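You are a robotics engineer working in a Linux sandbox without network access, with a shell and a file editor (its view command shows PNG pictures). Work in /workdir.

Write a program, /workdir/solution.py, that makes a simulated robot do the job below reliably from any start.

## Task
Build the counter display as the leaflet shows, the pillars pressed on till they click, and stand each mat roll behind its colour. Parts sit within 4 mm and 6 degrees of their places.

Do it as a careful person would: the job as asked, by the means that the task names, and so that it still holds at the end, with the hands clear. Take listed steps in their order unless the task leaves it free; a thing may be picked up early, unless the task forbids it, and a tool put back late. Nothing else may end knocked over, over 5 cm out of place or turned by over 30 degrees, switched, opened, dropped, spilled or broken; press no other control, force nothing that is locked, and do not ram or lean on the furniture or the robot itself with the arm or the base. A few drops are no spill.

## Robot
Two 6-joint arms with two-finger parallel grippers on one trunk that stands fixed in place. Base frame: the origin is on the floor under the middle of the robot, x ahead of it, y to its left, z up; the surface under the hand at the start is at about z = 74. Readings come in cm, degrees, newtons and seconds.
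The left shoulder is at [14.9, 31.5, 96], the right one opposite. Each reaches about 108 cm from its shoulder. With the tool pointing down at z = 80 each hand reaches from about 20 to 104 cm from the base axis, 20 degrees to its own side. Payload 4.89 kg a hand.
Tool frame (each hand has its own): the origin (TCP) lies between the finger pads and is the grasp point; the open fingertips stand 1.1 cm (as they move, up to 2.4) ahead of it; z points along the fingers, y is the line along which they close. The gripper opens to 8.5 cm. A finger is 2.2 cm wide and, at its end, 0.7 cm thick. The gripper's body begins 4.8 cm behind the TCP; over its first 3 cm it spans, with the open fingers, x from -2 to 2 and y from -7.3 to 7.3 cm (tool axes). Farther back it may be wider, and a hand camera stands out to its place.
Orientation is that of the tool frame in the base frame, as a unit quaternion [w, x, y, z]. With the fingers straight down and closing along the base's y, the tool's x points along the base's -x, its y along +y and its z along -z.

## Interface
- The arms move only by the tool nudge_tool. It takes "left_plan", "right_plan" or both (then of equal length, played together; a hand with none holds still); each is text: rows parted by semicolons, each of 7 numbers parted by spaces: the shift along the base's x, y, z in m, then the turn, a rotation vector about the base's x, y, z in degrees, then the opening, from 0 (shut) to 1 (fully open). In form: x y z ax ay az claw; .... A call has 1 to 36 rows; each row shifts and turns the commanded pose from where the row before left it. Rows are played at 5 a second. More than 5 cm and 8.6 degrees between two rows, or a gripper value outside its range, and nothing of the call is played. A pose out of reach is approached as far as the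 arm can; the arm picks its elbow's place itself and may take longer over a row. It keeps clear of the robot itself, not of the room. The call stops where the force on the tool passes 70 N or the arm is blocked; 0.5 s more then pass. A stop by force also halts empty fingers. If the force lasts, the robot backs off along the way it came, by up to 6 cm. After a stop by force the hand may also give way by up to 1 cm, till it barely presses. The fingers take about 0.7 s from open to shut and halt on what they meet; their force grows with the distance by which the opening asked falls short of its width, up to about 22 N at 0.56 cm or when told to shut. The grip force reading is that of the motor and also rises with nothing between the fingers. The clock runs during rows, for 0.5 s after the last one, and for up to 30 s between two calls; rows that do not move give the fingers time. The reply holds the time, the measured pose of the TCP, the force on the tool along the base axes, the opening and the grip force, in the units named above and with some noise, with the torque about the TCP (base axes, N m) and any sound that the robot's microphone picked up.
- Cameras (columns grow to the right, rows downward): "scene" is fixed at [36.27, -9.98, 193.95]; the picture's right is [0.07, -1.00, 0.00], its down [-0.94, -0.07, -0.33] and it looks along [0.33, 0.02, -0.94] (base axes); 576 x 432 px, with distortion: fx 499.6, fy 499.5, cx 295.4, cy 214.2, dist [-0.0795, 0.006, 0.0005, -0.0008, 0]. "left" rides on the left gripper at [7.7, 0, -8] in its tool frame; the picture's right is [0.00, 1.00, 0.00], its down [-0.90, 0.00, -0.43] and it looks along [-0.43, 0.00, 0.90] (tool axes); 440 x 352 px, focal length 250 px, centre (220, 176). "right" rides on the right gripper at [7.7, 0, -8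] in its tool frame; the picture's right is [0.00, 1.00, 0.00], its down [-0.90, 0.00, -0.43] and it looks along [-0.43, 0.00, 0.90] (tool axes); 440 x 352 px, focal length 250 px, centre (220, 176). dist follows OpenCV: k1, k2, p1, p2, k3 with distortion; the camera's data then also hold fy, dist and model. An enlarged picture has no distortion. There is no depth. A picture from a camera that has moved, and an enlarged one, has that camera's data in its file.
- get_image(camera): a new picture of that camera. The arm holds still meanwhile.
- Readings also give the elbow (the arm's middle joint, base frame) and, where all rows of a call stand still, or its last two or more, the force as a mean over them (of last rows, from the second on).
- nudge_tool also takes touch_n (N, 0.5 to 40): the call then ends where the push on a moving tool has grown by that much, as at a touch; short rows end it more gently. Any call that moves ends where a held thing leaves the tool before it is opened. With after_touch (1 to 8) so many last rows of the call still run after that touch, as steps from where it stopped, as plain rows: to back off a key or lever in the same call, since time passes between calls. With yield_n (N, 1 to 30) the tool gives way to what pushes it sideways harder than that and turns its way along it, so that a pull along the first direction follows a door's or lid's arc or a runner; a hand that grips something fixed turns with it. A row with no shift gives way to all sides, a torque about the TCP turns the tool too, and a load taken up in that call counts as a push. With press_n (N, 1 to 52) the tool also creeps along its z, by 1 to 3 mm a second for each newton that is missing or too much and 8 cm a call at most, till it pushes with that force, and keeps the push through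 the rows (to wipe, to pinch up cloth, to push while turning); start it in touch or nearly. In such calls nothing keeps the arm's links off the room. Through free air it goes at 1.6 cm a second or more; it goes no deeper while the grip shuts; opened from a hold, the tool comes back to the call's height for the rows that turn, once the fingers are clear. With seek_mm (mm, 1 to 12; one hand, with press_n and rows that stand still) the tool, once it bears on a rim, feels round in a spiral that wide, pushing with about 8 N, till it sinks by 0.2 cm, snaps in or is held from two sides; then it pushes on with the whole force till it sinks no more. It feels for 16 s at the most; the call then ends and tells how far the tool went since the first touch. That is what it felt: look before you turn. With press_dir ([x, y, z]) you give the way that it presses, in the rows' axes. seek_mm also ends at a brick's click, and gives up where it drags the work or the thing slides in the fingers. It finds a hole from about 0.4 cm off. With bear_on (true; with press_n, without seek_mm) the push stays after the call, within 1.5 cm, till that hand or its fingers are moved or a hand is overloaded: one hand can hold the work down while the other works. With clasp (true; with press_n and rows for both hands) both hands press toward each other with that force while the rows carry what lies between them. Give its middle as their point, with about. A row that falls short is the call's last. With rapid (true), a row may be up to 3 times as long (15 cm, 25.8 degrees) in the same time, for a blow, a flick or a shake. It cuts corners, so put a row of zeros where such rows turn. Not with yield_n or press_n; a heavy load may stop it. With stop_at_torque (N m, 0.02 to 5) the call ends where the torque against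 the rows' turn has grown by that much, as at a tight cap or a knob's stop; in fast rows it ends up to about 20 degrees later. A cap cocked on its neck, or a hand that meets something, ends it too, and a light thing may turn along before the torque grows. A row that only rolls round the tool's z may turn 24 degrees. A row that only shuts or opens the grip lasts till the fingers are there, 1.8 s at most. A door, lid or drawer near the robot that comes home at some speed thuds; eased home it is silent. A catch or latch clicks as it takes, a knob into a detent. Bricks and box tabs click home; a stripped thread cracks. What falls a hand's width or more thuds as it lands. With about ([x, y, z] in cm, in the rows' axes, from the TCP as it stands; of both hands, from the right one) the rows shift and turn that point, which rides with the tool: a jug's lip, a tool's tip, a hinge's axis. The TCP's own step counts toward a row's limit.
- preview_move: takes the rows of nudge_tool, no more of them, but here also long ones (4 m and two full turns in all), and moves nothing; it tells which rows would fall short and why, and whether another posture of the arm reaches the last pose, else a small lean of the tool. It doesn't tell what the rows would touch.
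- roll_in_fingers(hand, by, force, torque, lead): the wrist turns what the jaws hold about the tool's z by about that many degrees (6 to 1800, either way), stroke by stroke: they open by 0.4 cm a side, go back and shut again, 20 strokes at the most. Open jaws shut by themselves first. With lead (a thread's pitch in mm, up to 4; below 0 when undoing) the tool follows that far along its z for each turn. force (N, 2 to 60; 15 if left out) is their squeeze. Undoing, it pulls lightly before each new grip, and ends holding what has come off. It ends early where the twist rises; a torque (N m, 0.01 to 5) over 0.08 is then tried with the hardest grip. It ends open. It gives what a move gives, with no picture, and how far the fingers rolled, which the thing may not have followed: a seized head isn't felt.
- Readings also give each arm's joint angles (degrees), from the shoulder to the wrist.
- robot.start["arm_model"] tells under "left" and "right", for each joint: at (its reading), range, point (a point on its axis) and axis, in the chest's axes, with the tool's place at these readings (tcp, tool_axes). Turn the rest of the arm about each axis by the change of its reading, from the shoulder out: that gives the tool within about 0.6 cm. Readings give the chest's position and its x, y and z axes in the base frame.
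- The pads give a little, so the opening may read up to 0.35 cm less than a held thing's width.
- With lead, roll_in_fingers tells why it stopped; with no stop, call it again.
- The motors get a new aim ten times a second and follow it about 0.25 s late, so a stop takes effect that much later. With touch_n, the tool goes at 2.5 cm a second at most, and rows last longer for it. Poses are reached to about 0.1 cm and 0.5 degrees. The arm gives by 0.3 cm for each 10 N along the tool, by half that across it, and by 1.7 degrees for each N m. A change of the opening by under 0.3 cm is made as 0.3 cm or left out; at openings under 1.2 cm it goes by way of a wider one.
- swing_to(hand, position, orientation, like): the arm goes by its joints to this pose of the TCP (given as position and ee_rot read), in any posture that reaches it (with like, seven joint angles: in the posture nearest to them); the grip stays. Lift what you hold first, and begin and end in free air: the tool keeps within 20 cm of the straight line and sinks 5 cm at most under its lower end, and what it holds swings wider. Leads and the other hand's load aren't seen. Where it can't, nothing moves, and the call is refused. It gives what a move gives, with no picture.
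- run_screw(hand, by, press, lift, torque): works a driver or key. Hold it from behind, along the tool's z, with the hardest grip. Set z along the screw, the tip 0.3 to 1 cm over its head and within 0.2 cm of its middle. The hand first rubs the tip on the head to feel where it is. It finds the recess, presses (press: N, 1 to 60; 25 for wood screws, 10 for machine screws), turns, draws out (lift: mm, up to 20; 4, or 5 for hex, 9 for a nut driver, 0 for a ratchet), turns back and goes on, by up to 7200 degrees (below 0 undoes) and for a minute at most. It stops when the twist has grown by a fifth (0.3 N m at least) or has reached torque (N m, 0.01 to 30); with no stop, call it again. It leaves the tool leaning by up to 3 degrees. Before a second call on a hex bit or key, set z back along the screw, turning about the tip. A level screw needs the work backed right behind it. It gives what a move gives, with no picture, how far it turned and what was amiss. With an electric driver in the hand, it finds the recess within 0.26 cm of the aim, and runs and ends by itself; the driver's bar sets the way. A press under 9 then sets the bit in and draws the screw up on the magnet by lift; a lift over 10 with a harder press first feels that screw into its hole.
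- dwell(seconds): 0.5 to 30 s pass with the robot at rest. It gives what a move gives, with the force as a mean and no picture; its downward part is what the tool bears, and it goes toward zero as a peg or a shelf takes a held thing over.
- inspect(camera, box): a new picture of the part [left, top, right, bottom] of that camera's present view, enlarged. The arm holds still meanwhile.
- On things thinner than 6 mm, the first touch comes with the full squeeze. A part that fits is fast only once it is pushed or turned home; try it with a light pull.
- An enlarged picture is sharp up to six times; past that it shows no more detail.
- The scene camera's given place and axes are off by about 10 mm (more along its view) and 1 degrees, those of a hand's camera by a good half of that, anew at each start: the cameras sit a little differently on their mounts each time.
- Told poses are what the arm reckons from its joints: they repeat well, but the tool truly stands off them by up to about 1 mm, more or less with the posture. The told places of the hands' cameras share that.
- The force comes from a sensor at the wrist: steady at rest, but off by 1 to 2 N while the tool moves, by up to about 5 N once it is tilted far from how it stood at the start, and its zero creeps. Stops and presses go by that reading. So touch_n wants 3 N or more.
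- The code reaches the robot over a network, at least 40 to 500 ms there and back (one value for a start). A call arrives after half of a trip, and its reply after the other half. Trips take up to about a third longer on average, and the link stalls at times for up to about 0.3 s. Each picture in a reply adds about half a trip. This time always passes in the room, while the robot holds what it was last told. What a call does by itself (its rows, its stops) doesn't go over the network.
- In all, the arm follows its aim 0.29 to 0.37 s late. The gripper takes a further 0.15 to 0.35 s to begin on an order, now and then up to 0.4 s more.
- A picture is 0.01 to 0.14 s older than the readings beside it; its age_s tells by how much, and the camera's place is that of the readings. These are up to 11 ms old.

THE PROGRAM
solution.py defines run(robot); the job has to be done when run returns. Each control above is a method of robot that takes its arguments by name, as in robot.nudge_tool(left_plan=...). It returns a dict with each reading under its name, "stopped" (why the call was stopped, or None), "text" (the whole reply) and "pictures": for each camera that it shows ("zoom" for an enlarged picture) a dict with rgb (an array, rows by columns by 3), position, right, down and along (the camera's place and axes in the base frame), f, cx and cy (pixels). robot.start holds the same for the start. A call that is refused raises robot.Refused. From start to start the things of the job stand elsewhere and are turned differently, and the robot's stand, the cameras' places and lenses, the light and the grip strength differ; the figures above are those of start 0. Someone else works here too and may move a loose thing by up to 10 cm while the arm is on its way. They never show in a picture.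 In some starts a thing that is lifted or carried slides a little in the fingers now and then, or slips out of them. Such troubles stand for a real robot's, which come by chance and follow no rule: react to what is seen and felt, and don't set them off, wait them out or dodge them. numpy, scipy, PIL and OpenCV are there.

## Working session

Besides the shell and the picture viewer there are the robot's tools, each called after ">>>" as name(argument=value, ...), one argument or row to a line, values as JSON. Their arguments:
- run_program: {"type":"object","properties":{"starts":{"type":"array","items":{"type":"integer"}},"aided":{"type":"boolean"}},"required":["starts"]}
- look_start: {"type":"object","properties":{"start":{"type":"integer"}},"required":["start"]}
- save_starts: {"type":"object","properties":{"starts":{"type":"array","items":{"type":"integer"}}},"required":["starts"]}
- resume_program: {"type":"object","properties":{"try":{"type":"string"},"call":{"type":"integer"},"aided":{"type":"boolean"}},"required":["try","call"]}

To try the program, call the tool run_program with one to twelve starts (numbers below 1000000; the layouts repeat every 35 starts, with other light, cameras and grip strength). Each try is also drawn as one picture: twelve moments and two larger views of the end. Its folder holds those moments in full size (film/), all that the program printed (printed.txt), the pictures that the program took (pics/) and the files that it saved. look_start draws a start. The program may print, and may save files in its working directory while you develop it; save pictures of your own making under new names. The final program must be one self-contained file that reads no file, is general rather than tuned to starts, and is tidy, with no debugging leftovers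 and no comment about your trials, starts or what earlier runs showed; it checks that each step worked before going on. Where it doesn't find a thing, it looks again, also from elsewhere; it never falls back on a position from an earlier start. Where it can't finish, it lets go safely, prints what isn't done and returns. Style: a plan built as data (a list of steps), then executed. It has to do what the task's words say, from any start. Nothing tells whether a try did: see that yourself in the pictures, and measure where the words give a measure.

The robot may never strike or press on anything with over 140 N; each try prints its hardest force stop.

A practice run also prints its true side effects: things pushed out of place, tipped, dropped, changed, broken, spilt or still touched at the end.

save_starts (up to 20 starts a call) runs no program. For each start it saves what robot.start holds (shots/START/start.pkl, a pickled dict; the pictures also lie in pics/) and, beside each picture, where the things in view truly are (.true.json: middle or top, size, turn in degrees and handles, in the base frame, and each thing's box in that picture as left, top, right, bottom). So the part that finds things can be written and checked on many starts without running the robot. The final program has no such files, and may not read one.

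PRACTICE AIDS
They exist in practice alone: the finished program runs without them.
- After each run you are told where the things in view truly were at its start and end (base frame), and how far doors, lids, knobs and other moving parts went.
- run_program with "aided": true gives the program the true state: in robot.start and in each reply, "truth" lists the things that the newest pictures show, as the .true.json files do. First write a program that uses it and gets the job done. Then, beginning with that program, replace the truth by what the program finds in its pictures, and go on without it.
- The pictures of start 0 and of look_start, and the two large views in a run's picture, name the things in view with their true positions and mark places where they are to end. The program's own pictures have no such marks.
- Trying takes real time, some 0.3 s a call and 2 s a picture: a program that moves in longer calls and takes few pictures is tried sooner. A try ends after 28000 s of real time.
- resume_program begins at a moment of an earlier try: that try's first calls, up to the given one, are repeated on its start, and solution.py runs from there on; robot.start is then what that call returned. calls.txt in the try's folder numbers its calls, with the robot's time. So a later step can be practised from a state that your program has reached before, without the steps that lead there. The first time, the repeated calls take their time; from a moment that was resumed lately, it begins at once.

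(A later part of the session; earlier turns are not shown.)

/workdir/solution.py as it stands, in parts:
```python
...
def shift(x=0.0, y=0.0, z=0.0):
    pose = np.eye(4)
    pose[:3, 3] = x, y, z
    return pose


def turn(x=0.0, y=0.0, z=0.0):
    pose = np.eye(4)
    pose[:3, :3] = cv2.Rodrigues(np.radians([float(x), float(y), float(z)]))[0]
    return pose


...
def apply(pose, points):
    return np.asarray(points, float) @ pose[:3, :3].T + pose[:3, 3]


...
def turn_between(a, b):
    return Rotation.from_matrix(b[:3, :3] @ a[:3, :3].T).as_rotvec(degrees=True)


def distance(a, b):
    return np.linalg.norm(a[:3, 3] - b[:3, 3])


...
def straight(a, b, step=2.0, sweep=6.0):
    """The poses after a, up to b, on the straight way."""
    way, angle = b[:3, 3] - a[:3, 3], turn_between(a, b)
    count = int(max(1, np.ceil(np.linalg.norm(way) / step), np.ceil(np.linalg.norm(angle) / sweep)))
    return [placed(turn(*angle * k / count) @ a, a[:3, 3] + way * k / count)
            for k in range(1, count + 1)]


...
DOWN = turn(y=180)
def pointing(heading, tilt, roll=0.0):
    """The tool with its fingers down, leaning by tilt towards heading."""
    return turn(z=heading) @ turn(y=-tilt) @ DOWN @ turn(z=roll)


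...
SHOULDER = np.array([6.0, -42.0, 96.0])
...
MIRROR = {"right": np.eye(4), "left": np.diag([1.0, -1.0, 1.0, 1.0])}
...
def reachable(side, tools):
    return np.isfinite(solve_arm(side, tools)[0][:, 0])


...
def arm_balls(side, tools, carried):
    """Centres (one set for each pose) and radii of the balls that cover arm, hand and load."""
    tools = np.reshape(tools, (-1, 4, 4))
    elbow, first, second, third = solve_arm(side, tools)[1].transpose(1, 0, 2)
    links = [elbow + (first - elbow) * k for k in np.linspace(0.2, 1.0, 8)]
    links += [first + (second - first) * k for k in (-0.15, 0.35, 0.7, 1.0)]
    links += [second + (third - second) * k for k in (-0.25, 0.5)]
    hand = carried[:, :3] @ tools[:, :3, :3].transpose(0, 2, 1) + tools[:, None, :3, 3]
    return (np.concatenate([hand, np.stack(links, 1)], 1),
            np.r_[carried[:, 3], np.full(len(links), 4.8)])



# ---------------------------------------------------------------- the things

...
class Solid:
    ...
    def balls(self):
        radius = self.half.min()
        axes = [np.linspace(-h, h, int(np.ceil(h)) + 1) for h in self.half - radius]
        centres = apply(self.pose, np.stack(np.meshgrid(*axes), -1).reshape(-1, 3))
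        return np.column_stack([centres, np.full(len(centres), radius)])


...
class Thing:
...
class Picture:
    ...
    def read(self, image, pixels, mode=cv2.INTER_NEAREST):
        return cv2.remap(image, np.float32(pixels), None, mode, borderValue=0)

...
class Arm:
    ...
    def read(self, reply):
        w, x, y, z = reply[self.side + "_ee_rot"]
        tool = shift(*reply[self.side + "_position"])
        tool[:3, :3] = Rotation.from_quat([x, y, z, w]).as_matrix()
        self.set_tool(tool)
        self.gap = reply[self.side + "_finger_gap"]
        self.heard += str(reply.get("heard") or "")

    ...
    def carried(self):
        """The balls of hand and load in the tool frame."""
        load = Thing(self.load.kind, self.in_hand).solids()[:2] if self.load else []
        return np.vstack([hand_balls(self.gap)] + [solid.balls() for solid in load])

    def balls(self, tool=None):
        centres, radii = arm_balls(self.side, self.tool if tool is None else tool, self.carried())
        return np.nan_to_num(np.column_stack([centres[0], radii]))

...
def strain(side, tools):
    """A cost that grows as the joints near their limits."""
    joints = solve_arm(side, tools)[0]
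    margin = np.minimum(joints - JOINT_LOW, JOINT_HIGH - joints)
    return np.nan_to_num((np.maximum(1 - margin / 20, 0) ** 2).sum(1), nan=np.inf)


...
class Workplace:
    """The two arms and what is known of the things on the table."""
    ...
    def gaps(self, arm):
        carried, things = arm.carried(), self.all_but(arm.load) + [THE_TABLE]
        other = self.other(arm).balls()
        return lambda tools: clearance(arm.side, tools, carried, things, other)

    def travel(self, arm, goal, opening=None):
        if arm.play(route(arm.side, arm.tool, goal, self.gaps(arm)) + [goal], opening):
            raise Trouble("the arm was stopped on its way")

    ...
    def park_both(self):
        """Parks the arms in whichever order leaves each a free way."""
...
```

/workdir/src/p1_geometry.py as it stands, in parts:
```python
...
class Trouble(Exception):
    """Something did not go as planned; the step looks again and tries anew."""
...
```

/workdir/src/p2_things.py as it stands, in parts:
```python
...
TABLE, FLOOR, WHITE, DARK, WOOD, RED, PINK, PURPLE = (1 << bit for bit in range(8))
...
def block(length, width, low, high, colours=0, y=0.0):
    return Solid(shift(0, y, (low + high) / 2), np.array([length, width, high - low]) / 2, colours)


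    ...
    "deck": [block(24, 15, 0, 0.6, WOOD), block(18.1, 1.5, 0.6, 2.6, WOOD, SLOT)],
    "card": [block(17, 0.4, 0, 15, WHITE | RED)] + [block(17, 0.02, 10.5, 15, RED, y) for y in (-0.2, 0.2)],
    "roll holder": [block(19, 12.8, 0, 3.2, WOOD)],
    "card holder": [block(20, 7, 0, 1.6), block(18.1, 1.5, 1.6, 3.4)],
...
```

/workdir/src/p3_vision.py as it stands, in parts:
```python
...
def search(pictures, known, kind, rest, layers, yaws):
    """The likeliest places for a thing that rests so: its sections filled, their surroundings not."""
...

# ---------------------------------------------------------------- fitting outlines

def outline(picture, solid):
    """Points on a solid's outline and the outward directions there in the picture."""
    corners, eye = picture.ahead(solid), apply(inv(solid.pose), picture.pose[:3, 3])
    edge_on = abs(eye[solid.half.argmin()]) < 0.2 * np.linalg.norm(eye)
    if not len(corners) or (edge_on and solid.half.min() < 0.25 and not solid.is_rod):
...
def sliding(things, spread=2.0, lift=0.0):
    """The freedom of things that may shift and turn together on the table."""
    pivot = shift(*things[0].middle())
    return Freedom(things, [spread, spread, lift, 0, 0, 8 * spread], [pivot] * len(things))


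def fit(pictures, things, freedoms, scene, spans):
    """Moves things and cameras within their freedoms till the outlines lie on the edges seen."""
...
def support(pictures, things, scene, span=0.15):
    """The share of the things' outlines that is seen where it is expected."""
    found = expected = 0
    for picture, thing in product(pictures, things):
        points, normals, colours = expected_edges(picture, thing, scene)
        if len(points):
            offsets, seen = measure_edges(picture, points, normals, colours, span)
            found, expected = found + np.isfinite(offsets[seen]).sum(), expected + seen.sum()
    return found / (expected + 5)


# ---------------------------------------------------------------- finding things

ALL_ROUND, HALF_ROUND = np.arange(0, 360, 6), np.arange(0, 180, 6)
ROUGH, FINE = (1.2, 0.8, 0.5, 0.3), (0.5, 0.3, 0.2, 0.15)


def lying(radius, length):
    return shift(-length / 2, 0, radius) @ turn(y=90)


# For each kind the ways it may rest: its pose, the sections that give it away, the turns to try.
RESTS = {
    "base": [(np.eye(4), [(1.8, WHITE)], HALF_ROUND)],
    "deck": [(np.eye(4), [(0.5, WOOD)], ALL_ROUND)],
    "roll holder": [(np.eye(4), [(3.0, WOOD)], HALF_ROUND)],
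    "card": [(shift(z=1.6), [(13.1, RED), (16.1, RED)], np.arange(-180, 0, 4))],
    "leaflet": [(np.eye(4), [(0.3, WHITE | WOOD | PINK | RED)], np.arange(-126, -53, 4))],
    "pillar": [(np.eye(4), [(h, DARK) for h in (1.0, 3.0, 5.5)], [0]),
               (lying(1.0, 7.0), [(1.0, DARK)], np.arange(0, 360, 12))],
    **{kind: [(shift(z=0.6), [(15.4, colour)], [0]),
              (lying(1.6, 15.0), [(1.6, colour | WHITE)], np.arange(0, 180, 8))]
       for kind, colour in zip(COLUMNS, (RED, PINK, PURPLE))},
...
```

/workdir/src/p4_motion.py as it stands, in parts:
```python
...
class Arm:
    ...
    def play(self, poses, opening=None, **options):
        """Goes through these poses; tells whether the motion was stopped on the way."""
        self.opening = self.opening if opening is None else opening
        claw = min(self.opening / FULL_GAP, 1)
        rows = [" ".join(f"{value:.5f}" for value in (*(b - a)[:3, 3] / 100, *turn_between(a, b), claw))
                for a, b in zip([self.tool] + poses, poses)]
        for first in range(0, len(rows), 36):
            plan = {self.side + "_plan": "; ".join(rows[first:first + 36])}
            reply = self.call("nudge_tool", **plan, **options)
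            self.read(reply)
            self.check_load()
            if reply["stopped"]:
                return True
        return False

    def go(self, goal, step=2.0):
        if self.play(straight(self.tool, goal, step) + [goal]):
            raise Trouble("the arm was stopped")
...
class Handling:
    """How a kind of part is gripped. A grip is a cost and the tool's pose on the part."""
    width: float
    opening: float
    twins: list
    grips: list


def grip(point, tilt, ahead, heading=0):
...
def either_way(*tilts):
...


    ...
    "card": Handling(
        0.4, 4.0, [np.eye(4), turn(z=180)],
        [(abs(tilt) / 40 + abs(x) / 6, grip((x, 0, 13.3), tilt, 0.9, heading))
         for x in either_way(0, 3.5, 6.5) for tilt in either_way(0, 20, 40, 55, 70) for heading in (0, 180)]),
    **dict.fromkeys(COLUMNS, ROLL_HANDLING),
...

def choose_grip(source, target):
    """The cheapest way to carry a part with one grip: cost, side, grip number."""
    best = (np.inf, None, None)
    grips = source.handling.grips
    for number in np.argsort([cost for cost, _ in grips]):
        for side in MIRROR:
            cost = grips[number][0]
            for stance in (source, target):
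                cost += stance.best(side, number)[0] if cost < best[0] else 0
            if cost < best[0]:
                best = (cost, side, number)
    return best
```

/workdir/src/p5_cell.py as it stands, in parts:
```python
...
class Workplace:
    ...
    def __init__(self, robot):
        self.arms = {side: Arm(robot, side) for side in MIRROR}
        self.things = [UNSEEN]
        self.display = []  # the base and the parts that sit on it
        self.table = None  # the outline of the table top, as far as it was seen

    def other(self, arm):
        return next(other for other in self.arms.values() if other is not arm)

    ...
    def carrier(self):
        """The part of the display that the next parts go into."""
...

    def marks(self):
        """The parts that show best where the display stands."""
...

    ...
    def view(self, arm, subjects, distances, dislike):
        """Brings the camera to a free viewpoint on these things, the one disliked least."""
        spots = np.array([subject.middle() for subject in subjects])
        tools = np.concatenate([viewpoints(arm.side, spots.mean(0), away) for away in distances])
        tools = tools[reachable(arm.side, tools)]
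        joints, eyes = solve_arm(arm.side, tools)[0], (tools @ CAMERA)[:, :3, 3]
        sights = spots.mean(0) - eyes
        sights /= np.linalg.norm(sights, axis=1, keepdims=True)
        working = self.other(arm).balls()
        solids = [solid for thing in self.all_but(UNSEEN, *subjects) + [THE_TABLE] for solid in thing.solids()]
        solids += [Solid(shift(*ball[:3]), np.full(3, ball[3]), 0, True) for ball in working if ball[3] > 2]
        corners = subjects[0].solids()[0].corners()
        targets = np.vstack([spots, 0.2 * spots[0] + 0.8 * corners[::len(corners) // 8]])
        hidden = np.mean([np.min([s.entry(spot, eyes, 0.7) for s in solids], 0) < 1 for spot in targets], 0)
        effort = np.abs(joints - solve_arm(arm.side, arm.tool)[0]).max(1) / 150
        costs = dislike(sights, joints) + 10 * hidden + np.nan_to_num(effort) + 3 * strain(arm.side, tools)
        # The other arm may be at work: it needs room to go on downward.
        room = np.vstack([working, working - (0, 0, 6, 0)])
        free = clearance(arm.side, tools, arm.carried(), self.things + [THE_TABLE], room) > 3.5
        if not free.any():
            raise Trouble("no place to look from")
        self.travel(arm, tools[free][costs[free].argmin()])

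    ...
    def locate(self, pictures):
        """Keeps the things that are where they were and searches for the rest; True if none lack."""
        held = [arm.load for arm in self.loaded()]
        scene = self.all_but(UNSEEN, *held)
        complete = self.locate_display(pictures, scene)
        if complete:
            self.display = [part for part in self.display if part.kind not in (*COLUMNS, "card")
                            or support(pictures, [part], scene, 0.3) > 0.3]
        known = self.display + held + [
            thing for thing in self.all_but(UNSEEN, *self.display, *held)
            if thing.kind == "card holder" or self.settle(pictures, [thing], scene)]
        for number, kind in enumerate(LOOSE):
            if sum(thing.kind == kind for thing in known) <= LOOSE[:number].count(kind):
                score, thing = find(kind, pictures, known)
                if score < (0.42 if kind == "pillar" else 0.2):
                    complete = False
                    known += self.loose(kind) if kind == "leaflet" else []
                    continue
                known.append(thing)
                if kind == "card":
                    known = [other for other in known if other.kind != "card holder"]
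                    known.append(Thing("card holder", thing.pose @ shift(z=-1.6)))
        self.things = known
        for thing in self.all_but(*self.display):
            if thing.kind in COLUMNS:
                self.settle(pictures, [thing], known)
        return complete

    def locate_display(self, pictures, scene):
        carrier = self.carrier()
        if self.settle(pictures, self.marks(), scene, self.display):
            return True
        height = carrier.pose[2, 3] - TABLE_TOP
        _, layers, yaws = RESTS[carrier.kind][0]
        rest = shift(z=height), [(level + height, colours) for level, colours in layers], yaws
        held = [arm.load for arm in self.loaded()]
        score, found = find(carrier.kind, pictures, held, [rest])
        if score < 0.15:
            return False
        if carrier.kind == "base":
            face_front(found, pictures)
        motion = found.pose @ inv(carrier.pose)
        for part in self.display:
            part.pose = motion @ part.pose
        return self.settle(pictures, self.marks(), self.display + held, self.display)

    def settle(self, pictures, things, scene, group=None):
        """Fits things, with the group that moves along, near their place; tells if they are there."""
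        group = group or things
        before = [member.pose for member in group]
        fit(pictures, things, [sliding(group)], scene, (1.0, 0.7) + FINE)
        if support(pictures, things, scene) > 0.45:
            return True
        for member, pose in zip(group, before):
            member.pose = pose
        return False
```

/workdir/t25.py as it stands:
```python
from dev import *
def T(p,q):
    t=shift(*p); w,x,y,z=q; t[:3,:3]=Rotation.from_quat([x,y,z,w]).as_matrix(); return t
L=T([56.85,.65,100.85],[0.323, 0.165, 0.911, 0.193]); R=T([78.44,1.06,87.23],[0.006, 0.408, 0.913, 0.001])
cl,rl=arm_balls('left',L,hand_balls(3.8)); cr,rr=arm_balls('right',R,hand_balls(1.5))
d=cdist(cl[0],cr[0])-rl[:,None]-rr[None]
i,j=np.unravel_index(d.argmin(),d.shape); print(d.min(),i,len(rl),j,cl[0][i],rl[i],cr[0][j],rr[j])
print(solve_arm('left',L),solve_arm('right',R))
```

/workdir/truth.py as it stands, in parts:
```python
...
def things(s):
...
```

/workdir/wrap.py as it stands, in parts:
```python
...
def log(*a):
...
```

View /workdir/v/a.png

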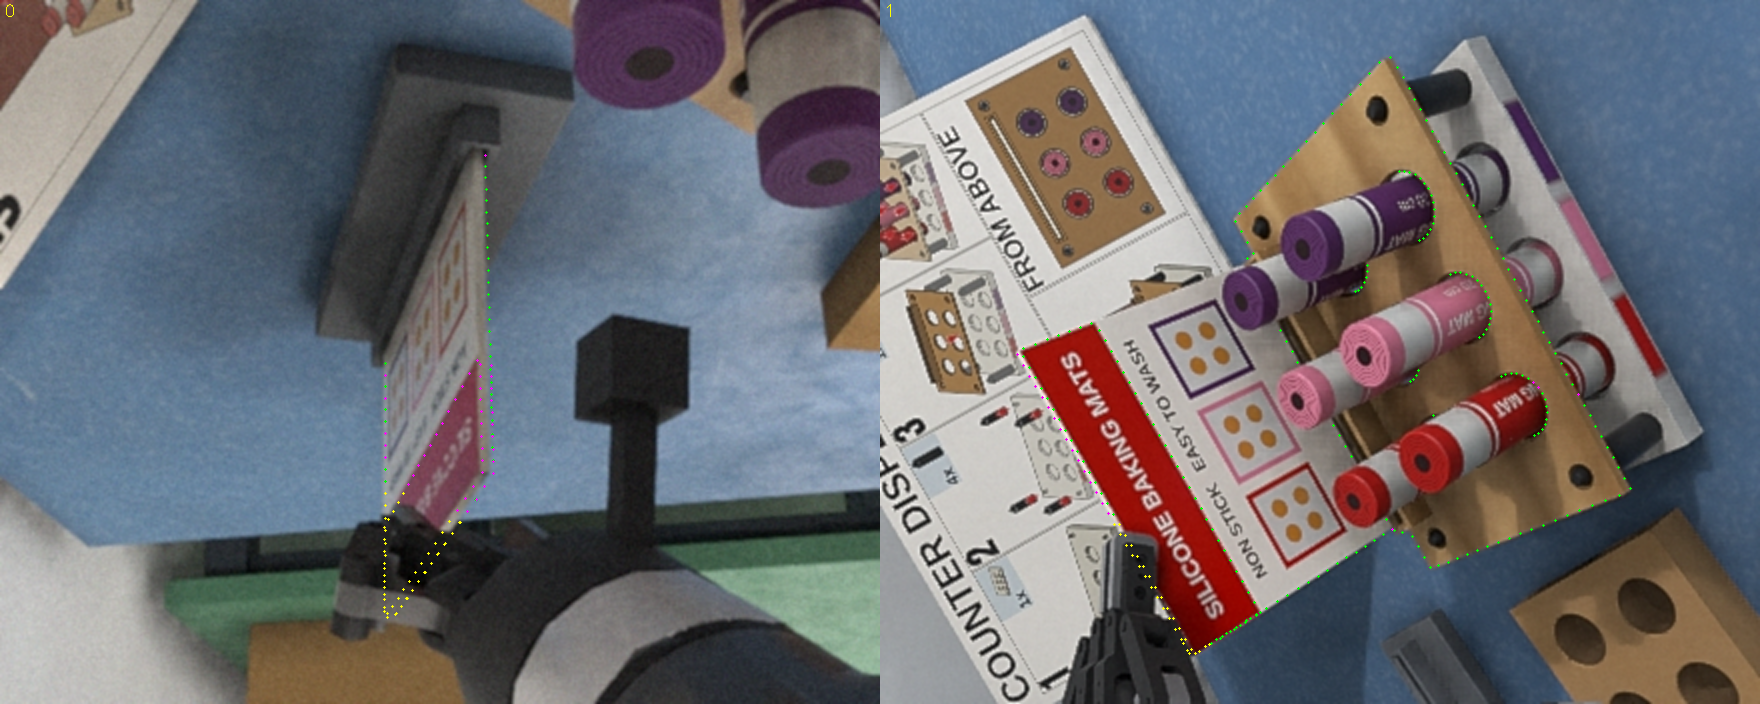

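```bash
cd /workdir && cat > st.py <<'EOF'
import re,glob,sys,collections,numpy as np
S=collections.defaultdict(list)
for f in [f for r in sys.argv[1:] for f in glob.glob(f'runs/{r}_*/log.txt')]:
    kind=None
    for l in open(f):
        m=re.search(r'PICK (\w+)',l)
        if m: kind=m[1] if m[1] in('deck','card','pillar') else 'roll'
        m=re.search(r'settle (\w+).* sup (\S+) err \[(.*?)\]',l)
        if m: S['settle',m[1] if m[1] in('deck','card','pillar','base') else 'roll',np.abs(np.array(m[3].split(),float)).max()<.4].append(float(m[2]))
        m=re.search(r'sight True.*?\] sup (\S+) carrier.* sup (\S+) err \[(.*?)\].*\| err \[(.*?)\]',l)
        if m:
            S['inhand',kind,np.abs(np.array(m[3].split(),float)).max()<.4].append(float(m[1])); S['carrier for',kind,np.abs(np.array(m[4].split(),float)).max()<.4].append(float(m[2]))
        if 'LOCATE' in l:
            for k,s,e in re.findall(r'(\w+) ?\*? (\d\.\d\d)( \[)?',l.split('LOCATE')[1]): S['locate',k,not e].append(float(s))
for k in sorted(S): print(k,len(S[k]),np.percentile(S[k],[0,5,25,50,100]).round(2))
EOF
python3 st.py 017 018 019
```

```text
('carrier for', 'card', np.True_) 116 [0.87 0.9  0.92 0.92 0.96]
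('carrier for', 'deck', np.True_) 154 [0.71 0.86 0.88 0.9  0.97]
('carrier for', 'pillar', np.True_) 63 [0.67 0.84 0.91 0.94 0.96]
('carrier for', 'roll', np.True_) 89 [0.85 0.91 0.94 0.95 0.97]
('inhand', 'card', np.False_) 97 [0.4  0.45 0.52 0.57 0.77]
('inhand', 'card', np.True_) 19 [0.4  0.43 0.46 0.51 0.84]
('inhand', 'deck', np.False_) 2 [0.54 0.54 0.55 0.55 0.57]
('inhand', 'deck', np.True_) 152 [0.8  0.82 0.86 0.9  0.96]
('inhand', 'pillar', np.True_) 63 [0.71 0.78 0.83 0.86 0.92]
('inhand', 'roll', np.False_) 31 [0.53 0.55 0.61 0.66 0.69]
('inhand', 'roll', np.True_) 58 [0.55 0.58 0.66 0.71 0.8 ]
('locate', '33', True) 1 [8.09 8.09 8.09 8.09 8.09]
('locate', '51', True) 1 [6.28 6.28 6.28 6.28 6.28]
('locate', '60', True) 1 [5.68 5.68 5.68 5.68 5.68]
('locate', '64', True) 1 [5.59 5.59 5.59 5.59 5.59]
('locate', '88', True) 1 [3.93 3.93 3.93 3.93 3.93]
('locate', '95', True) 1 [3.93 3.93 3.93 3.93 3.93]
('locate', 'base', True) 49 [0.51 0.53 0.68 0.83 0.99]
('locate', 'card', False) 8 [0.01 0.02 0.04 0.31 0.56]
('locate', 'card', True) 41 [0.65 0.66 0.69 0.72 0.82]
('locate', 'deck', False) 1 [0.48 0.48 0.48 0.48 0.48]
('locate', 'deck', True) 42 [0.84 0.86 0.9  0.96 0.99]
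('locate', 'leaf', False) 8 [0.73 0.73 0.83 0.86 0.89]
('locate', 'leaf', True) 41 [0.73 0.75 0.8  0.86 0.94]
('locate', 'pill', True) 196 [0.14 0.18 0.42 0.83 0.97]
('locate', 'pink', True) 98 [0.49 0.52 0.61 0.69 0.79]
('locate', 'purp', True) 98 [0.56 0.59 0.63 0.66 0.78]
('locate', 'red', False) 1 [0.22 0.22 0.22 0.22 0.22]
('locate', 'red', True) 95 [0.48 0.59 0.66 0.7  0.75]
('locate', 'roll', True) 49 [0.86 0.86 0.91 0.93 0.97]
('settle', 'base', np.False_) 1 [0. 0. 0. 0. 0.]
('settle', 'base', np.True_) 51 [0.   0.94 0.94 0.94 0.94]
('settle', 'card', np.False_) 5 [0.54 0.59 0.81 0.82 0.83]
('settle', 'card', np.True_) 17 [0.1  0.12 0.39 0.6  0.69]
('settle', 'deck', np.False_) 6 [0.01 0.01 0.03 0.12 0.66]
('settle', 'deck', np.True_) 13 [0.86 0.9  0.94 0.95 0.98]
('settle', 'pillar', np.True_) 57 [0.76 0.82 0.89 0.93 0.96]
('settle', 'roll', np.False_) 2 [0.22 0.22 0.22 0.22 0.23]
('settle', 'roll', np.True_) 49 [0.65 0.68 0.75 0.79 0.86]
```

```bash
cd /workdir && cat > st2.py <<'EOF'
import re,glob,sys,numpy as np
for f in [f for r in sys.argv[1:] for f in sorted(glob.glob(f'runs/{r}_*/log.txt'))]:
    kind=None
    for l in open(f):
        m=re.search(r'PICK (\w+)',l)
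        if m: kind=m[1]; first=True
        m=re.search(r'sight True pic (\d+) inhand (\[.*?\] \[.*?\]) sup (\S+) carrier.* sup (\S+) err \[(.*?)\] tilt (\S+)',l)
        if m and kind in('red','pink','purple') and first: print(f[5:15],kind[:4],*m.group(1,2,3,5,6)); first=False
EOF
python3 st2.py 019
```

```text
019_start1 purp 35 [-.05 -.04 .05] [-.22 0 .15] 0.67 .06 -.05 0 0.1/0
019_start1 pink 38 [-.02 0 -.06] [-.10 .36 .06] 0.67 .03 0 .06 0.4/0
019_start1 purp 42 [.24 0 .53] [-.06 -1.25 .05] 0.53 .25 -.06 -.50 1.6/0
019_start1 red 48 [-.01 -.01 -.02] [-.01 .27 .01] 0.68 .07 -.07 .05 0.5/0
019_start1 pink 51 [.06 0 -.13] [-.12 -.20 .06] 0.68 .04 -.07 .14 0.3/0
019_start1 red 54 [0 0 -.09] [-.15 .08 .05] 0.56 .06 -.03 .08 0.4/0
019_start2 red 38 [-.04 .01 .02] [-.09 .19 .05] 0.73 .11 .05 -.09 0.2/0
019_start2 red 42 [-.10 -.02 .03] [.04 .34 .02] 0.66 .09 -.01 -.02 0.6/0
019_start2 pink 46 [-.08 0 -.01] [-.17 .40 .11] 0.75 .10 -.01 .08 0.7/0
019_start2 pink 49 [-.06 -.02 -.01] [-.23 .39 .17] 0.76 .12 -.07 .05 0.3/0
019_start2 purp 52 [.17 -.02 .44] [-.53 -1.41 .19] 0.65 .24 -.08 -.55 1.6/1
019_start2 purp 61 [.21 -.01 .45] [-.09 -1.32 .04] 0.66 .15 -.03 -.49 1.5/0
019_start3 purp 40 [.13 -.01 .37] [-.03 -.41 .03] 0.61 .05 .01 -.15 0.4/0
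019_start3 pink 44 [-.01 .04 -.03] [.17 -.09 -.10] 0.77 .06 .03 .04 0.2/0
019_start3 red 47 [.09 -.11 0] [-.23 -1.07 .12] 0.56 -.09 -.08 -.06 0.9/0
019_start3 purp 51 [.18 .04 .55] [.21 -1.50 -.08] 0.60 .22 -.06 -.58 1.4/0
019_start3 pink 56 [.06 -.03 .04] [-.21 -1.10 .10] 0.77 -.16 -.04 -.07 1.3/0
019_start3 red 60 [.08 0 .05] [.08 -1 0] 0.80 -.07 -.04 -.04 0.9/0
```

```bash
cd /workdir && cp -r src src_019 && python3 - <<'EOF'
import re
def sub(f,a,b):
    s=open(f).read(); assert s.count(a)==1,(f,a,s.count(a)); open(f,'w').write(s.replace(a,b))
G,T,V,M,C,J=[f'src/{n}.py' for n in('p1_geometry','p2_things','p3_vision','p4_motion','p5_cell','p6_job')]
sub(G,'''    links += [second + (third - second) * k for k in (-0.25, 0.5)]
    hand = carried[:, :3] @ tools[:, :3, :3].transpose(0, 2, 1) + tools[:, None, :3, 3]
    return (np.concatenate([hand, np.stack(links, 1)], 1),
            np.r_[carried[:, 3], np.full(len(links), 4.8)])
''','''    links += [second + (third - second) * k for k in (-0.25, 0.5)]
    inward, shoulder = second - first, apply(MIRROR[side], SHOULDER)
    upper = [shoulder + (elbow - shoulder) * k + inward for k in (0.4, 0.6, 0.8)]
    upper += [elbow + inward * k for k in (0, 0.6, 1.2)]
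    hand = carried[:, :3] @ tools[:, :3, :3].transpose(0, 2, 1) + tools[:, None, :3, 3]
    return (np.concatenate([hand, np.stack(links + upper, 1)], 1),
            np.r_[carried[:, 3], [4.8] * len(links), [6.5] * len(upper)])
''')
EOF
cat src/p*.py > solution.py && cat >> solution.py <<'EOF'

def run(robot):
    import re; robot.start["pictures"] = {s: robot.get_image(camera=s)["pictures"][s] for s in MIRROR}
    work = Workplace(robot); work.things = [Thing("unseen", shift(90, 0, 70) @ turn(z=-90))]
    L, R = work.arms["left"], work.arms["right"]
    rng = np.random.default_rng(1); out = []; free = []
    for k in range(8):
        work.park_both()
        while True:
            t = shift(rng.uniform(45, 65), rng.uniform(-10, 15), rng.uniform(100, 120)) @ pointing(rng.uniform(-60, 60), rng.uniform(20, 50), rng.uniform(-180, 180))
            if strain("left", t)[0] < .2 and work.gaps(L)([t])[0] > 3: break
        work.travel(L, t)
        work.travel(R, shift(75, -45, 100) @ DOWN)
        other = L.balls()
        n = 0
        for _ in range(300):
            if n > 12: break
            g = shift(rng.uniform(70, 100), rng.uniform(-5, 35), rng.uniform(80, 105)) @ pointing(rng.uniform(-30, 90), rng.uniform(0, 45), rng.uniform(-90, 90))
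            way = [straight(R.tool, g, distance(R.tool, g) / 35.5, 100)][0]
            if not reachable("right", way).all(): continue
            c, r = arm_balls("right", way, R.carried())
            d = np.array([cdist(x, other[:, :3]) - r[:, None] - other[:, 3] for x in c])
            gap = d.min((1, 2))
            if gap.min() > 8: continue
            n += 1
            rows = "; ".join(" ".join(f"{v:.5f}" for v in (*(b - a)[:3, 3] / 100, *turn_between(a, b), 1)) for a, b in zip([R.tool] + way, way))
            text = robot.preview_move(right_plan=rows)["text"]
            m = re.search(r"row (\d+): ([^;]*)", text)
            if m and "other arm" in m[2]:
                i = int(m[1]) - 1; a, b = np.unravel_index(d[i].argmin(), d[i].shape)
                out.append((float(round(gap[i], 1)), int(len(r) - a), int(len(other) - b)))
            else: free.append(float(round(gap.min(), 1)))
    print(sorted(out)[-25:], len(out), sorted(free)[:8])
EOF
python3 t25.py | head -1
```

```text
0.3657282801657171 66 89 88 [ 39.54  -5.85 119.84] 4.1 [ 32.43 -14.18 120.34] 6.5
```

>>> resume_program(
  try="019_start5",
  call=1,
)

```text
start 5: the program ran to its end; ended at 144 s after 137 calls; force stops 0; side effects: none; picture: runs/023_start5/film.png
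truly, at the start (base frame, cm): display base middle [82.7, 4.9, 75.5], turned 132.0 degrees; mat roll middle [81.0, 37.3, 82.1], turned 71.0 degrees; mat roll middle [76.4, 30.6, 82.1], turned 121.0 degrees; header card middle [99.1, 34.1, 83.1], turned -110.0 degrees; mat roll middle [74.3, 42.0, 82.1], turned -79.0 degrees; mat roll middle [82.1, 31.6, 82.1], turned 171.0 degrees; hole deck middle [79.1, -31.3, 75.3], turned -82.0 degrees; mat roll middle [80.0, 43.0, 82.1], turned -29.0 degrees; mat roll middle [75.3, 36.3, 82.1], turned 21.0 degrees; pillar middle [63.4, -3.7, 75.0], turned -150.0 degrees; pillar middle [68.3, -14.4, 77.5], turned -74.0 degrees; pillar middle [64.2, -22.7, 75.0], turned -171.0 degrees; pillar middle [61.9, -16.4, 77.5], turned -110.0 degrees
truly, at the end (base frame, cm): display base middle [82.7, 4.9, 75.5], turned 132.0 degrees; mat roll middle [76.4, 30.6, 82.1], turned 121.0 degrees; header card middle [99.1, 34.1, 83.1], turned -110.0 degrees; mat roll middle [74.3, 42.0, 82.1], turned -79.0 degrees; mat roll middle [82.1, 31.6, 82.1], turned 171.0 degrees; hole deck middle [79.1, -31.3, 75.3], turned -82.0 degrees; mat roll middle [80.0, 43.0, 82.1], turned -29.0 degrees; pillar middle [63.4, -3.7, 75.0], turned -150.0 degrees; pillar middle [68.3, -14.4, 77.5], turned -74.0 degrees; pillar middle [64.2, -22.7, 75.0], turned -171.0 degrees; pillar middle [61.9, -16.4, 77.5], turned -110.0 degrees; roll holder middle [78.2, 36.8, 75.6], turned -79.0 degrees
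[(-1.4, 7, 22), (-1.4, 8, 26), (-1.4, 9, 22), (-1.4, 9, 22), (-1.3, 1, 7), (-1.3, 8, 22), (-1.3, 8, 36), (-1.2, 7, 42), (-1.2, 8, 22), (-1.2, 8, 44), (-1.2, 9, 74), (-1.1, 9, 36), (-1.0, 8, 26), (-1.0, 8, 27), (-1.0, 8, 36), (-1.0, 8, 85), (-0.8, 7, 84), (-0.7, 8, 63), (-0.6, 9, 89), (-0.5, 7, 79), (-0.5, 8, 42), (-0.5, 23, 67), (-0.5, 25, 84), (-0.1, 8, 27), (0.2, 23, 22)] 37 [-1.0, -0.6, -0.5, -0.3, -0.1, 0.2, 0.2, 0.3]
```

```bash
cd /workdir && cat > ed.py <<'EOF'
def sub(f,a,b):
    s=open(f).read(); assert s.count(a)==1,(f,a,s.count(a)); open(f,'w').write(s.replace(a,b))
def between(f,a,b,new):
    s=open(f).read(); assert s.count(a)==1,(f,a); i=s.index(a); j=s.index(b,i) if b else len(s); open(f,'w').write(s[:i]+new+s[j:])
G,T,V,M,C,J=[f'/workdir/src/{n}.py' for n in('p1_geometry','p2_things','p3_vision','p4_motion','p5_cell','p6_job')]
EOF
python3 - <<'EOF'
from ed import *
sub(T,'''    "card": [block(17, 0.4, 0, 15, WHITE | RED)] + [block(17, 0.02, 10.5, 15, RED, y) for y in (-0.2, 0.2)],
''','''    "card": [block(17, 0.4, 0, 15, WHITE | RED | PINK)]
    + [block(17, 0.02, 10.5, 15, RED | PINK, y) for y in (-0.2, 0.2)],
''')
sub(V,'''    return found / (expected + 5)
''','''    return found / (expected + 5)


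def needed(thing):
    """The support that confirms a thing. The deck needs more: a hole further on it looks alike."""
    return 0.72 if thing.kind == "deck" else 0.45


def follow(pictures, things, group, scene):
    """Fits things near their place, and the group that moves along; tells whether they are there."""
    before, results = [member.pose for member in group], []
    for spans, doubt in ((FINE, 0), ((1.2, 0.8) + FINE, 0.03)):
        fit(pictures, things, [sliding(group)], scene, spans)
        results.append((support(pictures, things, scene) - doubt, [member.pose for member in group]))
        for member, pose in zip(group, before):
            member.pose = pose
        if results[-1][0] > 0.85:
            break
    score, poses = max(results, key=lambda result: result[0])
    if score > needed(things[0]):
        for member, pose in zip(group, poses):
            member.pose = pose
    return score > needed(things[0])
''')
sub(V,'''ALL_ROUND, HALF_ROUND = np.arange(0, 360, 6), np.arange(0, 180, 6)
ROUGH, FINE = (1.2, 0.8, 0.5, 0.3), (0.5, 0.3, 0.2, 0.15)
''','''ALL_ROUND, HALF_ROUND = np.arange(0, 360, 6), np.arange(0, 180, 6)
''')
sub(V,'''# ---------------------------------------------------------------- fitting outlines

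''','''# ---------------------------------------------------------------- fitting outlines

ROUGH, FINE = (1.2, 0.8, 0.5, 0.3), (0.5, 0.3, 0.2, 0.15)  # how far off edges are sought, in turn


''')
sub(M,'''            if reply["stopped"]:
                return True
        return False
''','''            if reply["stopped"]:
                return True
        if distance(self.tool, poses[-1]) > 1:
            raise Trouble("the arm has fallen short")
        return False
''')
sub(M,'''    twins: list
    grips: list
''','''    twins: list
    grips: list
    give: float = 1.0  # how freely the part sits across the pads
''')
sub(M,'''        0.4, 4.0, [np.eye(4), turn(z=180)],''','''        0.4, 6.0, [np.eye(4), turn(z=180)],''')
sub(M,'''for tilt in either_way(0, 20, 40, 55, 70) for heading in (0, 180)]),''','''for tilt in either_way(0, 20, 40, 55, 70) for heading in (0, 180)],
        give=0.2),''')
sub(M,'''def choose_grip(source, target):
    """The cheapest way to carry a part with one grip: cost, side, grip number."""
    best = (np.inf, None, None)
    grips = source.handling.grips
    for number in np.argsort([cost for cost, _ in grips]):
        for side in MIRROR:
            cost = grips[number][0]
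''','''def choose_grip(source, target, tried=()):
    """The cheapest way to carry a part with one grip: cost, side, grip number."""
    best = (np.inf, None, None)
    grips = source.handling.grips
    for number in np.argsort([cost for cost, _ in grips]):
        for side in MIRROR:
            cost = grips[number][0] + 0.7 * tried.count((side, number))
''')
sub(C,'''        self.table = None  # the outline of the table top, as far as it was seen
''','''        self.table = None  # the outline of the table top, as far as it was seen
        self.tried, self.setbacks = [], 0  # the grips and the troubles of the present step
        self.dice = np.random.default_rng(0)
''')
sub(C,'''        # The other arm may be at work''','''        costs += self.dice.uniform(0, 2 * self.setbacks, len(costs))  # after a trouble: from elsewhere
        # The other arm may be at work''')
between(C,'''
    def settle(self, pictures''',None,'')
s=open(C).read()
s=s.replace('self.settle(pictures, [thing], scene)','follow(pictures, [thing], [thing], scene)').replace('self.settle(pictures, [thing], known)','follow(pictures, [thing], [thing], known)')
s=s.replace('self.settle(pictures, self.marks(), scene, self.display)','follow(pictures, self.marks(), self.display, scene)').replace('self.settle(pictures, self.marks(), self.display + held, self.display)','follow(pictures, self.marks(), self.display, self.display + held)')
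open(C,'w').write(s)
EOF
grep -n "settle" src/*.py; tail -20 src/p5_cell.py
```

```text
src/p6_job.py:25:    if not work.settle(pictures, [pillar], work.things):
src/p6_job.py:54:    if not work.settle([picture], [part], work.things, with_holder(work, part)):
src/p6_job.py:84:    """Eases the grip, so that the part settles between the pads, then opens and backs off."""
                follow(pictures, [thing], [thing], known)
        return complete

    def locate_display(self, pictures, scene):
        carrier = self.carrier()
        if follow(pictures, self.marks(), self.display, scene):
            return True
        height = carrier.pose[2, 3] - TABLE_TOP
        _, layers, yaws = RESTS[carrier.kind][0]
        rest = shift(z=height), [(level + height, colours) for level, colours in layers], yaws
        held = [arm.load for arm in self.loaded()]
        score, found = find(carrier.kind, pictures, held, [rest])
        if score < 0.15:
            return False
        if carrier.kind == "base":
            face_front(found, pictures)
        motion = found.pose @ inv(carrier.pose)
        for part in self.display:
            part.pose = motion @ part.pose
        return follow(pictures, self.marks(), self.display, self.display + held)
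```

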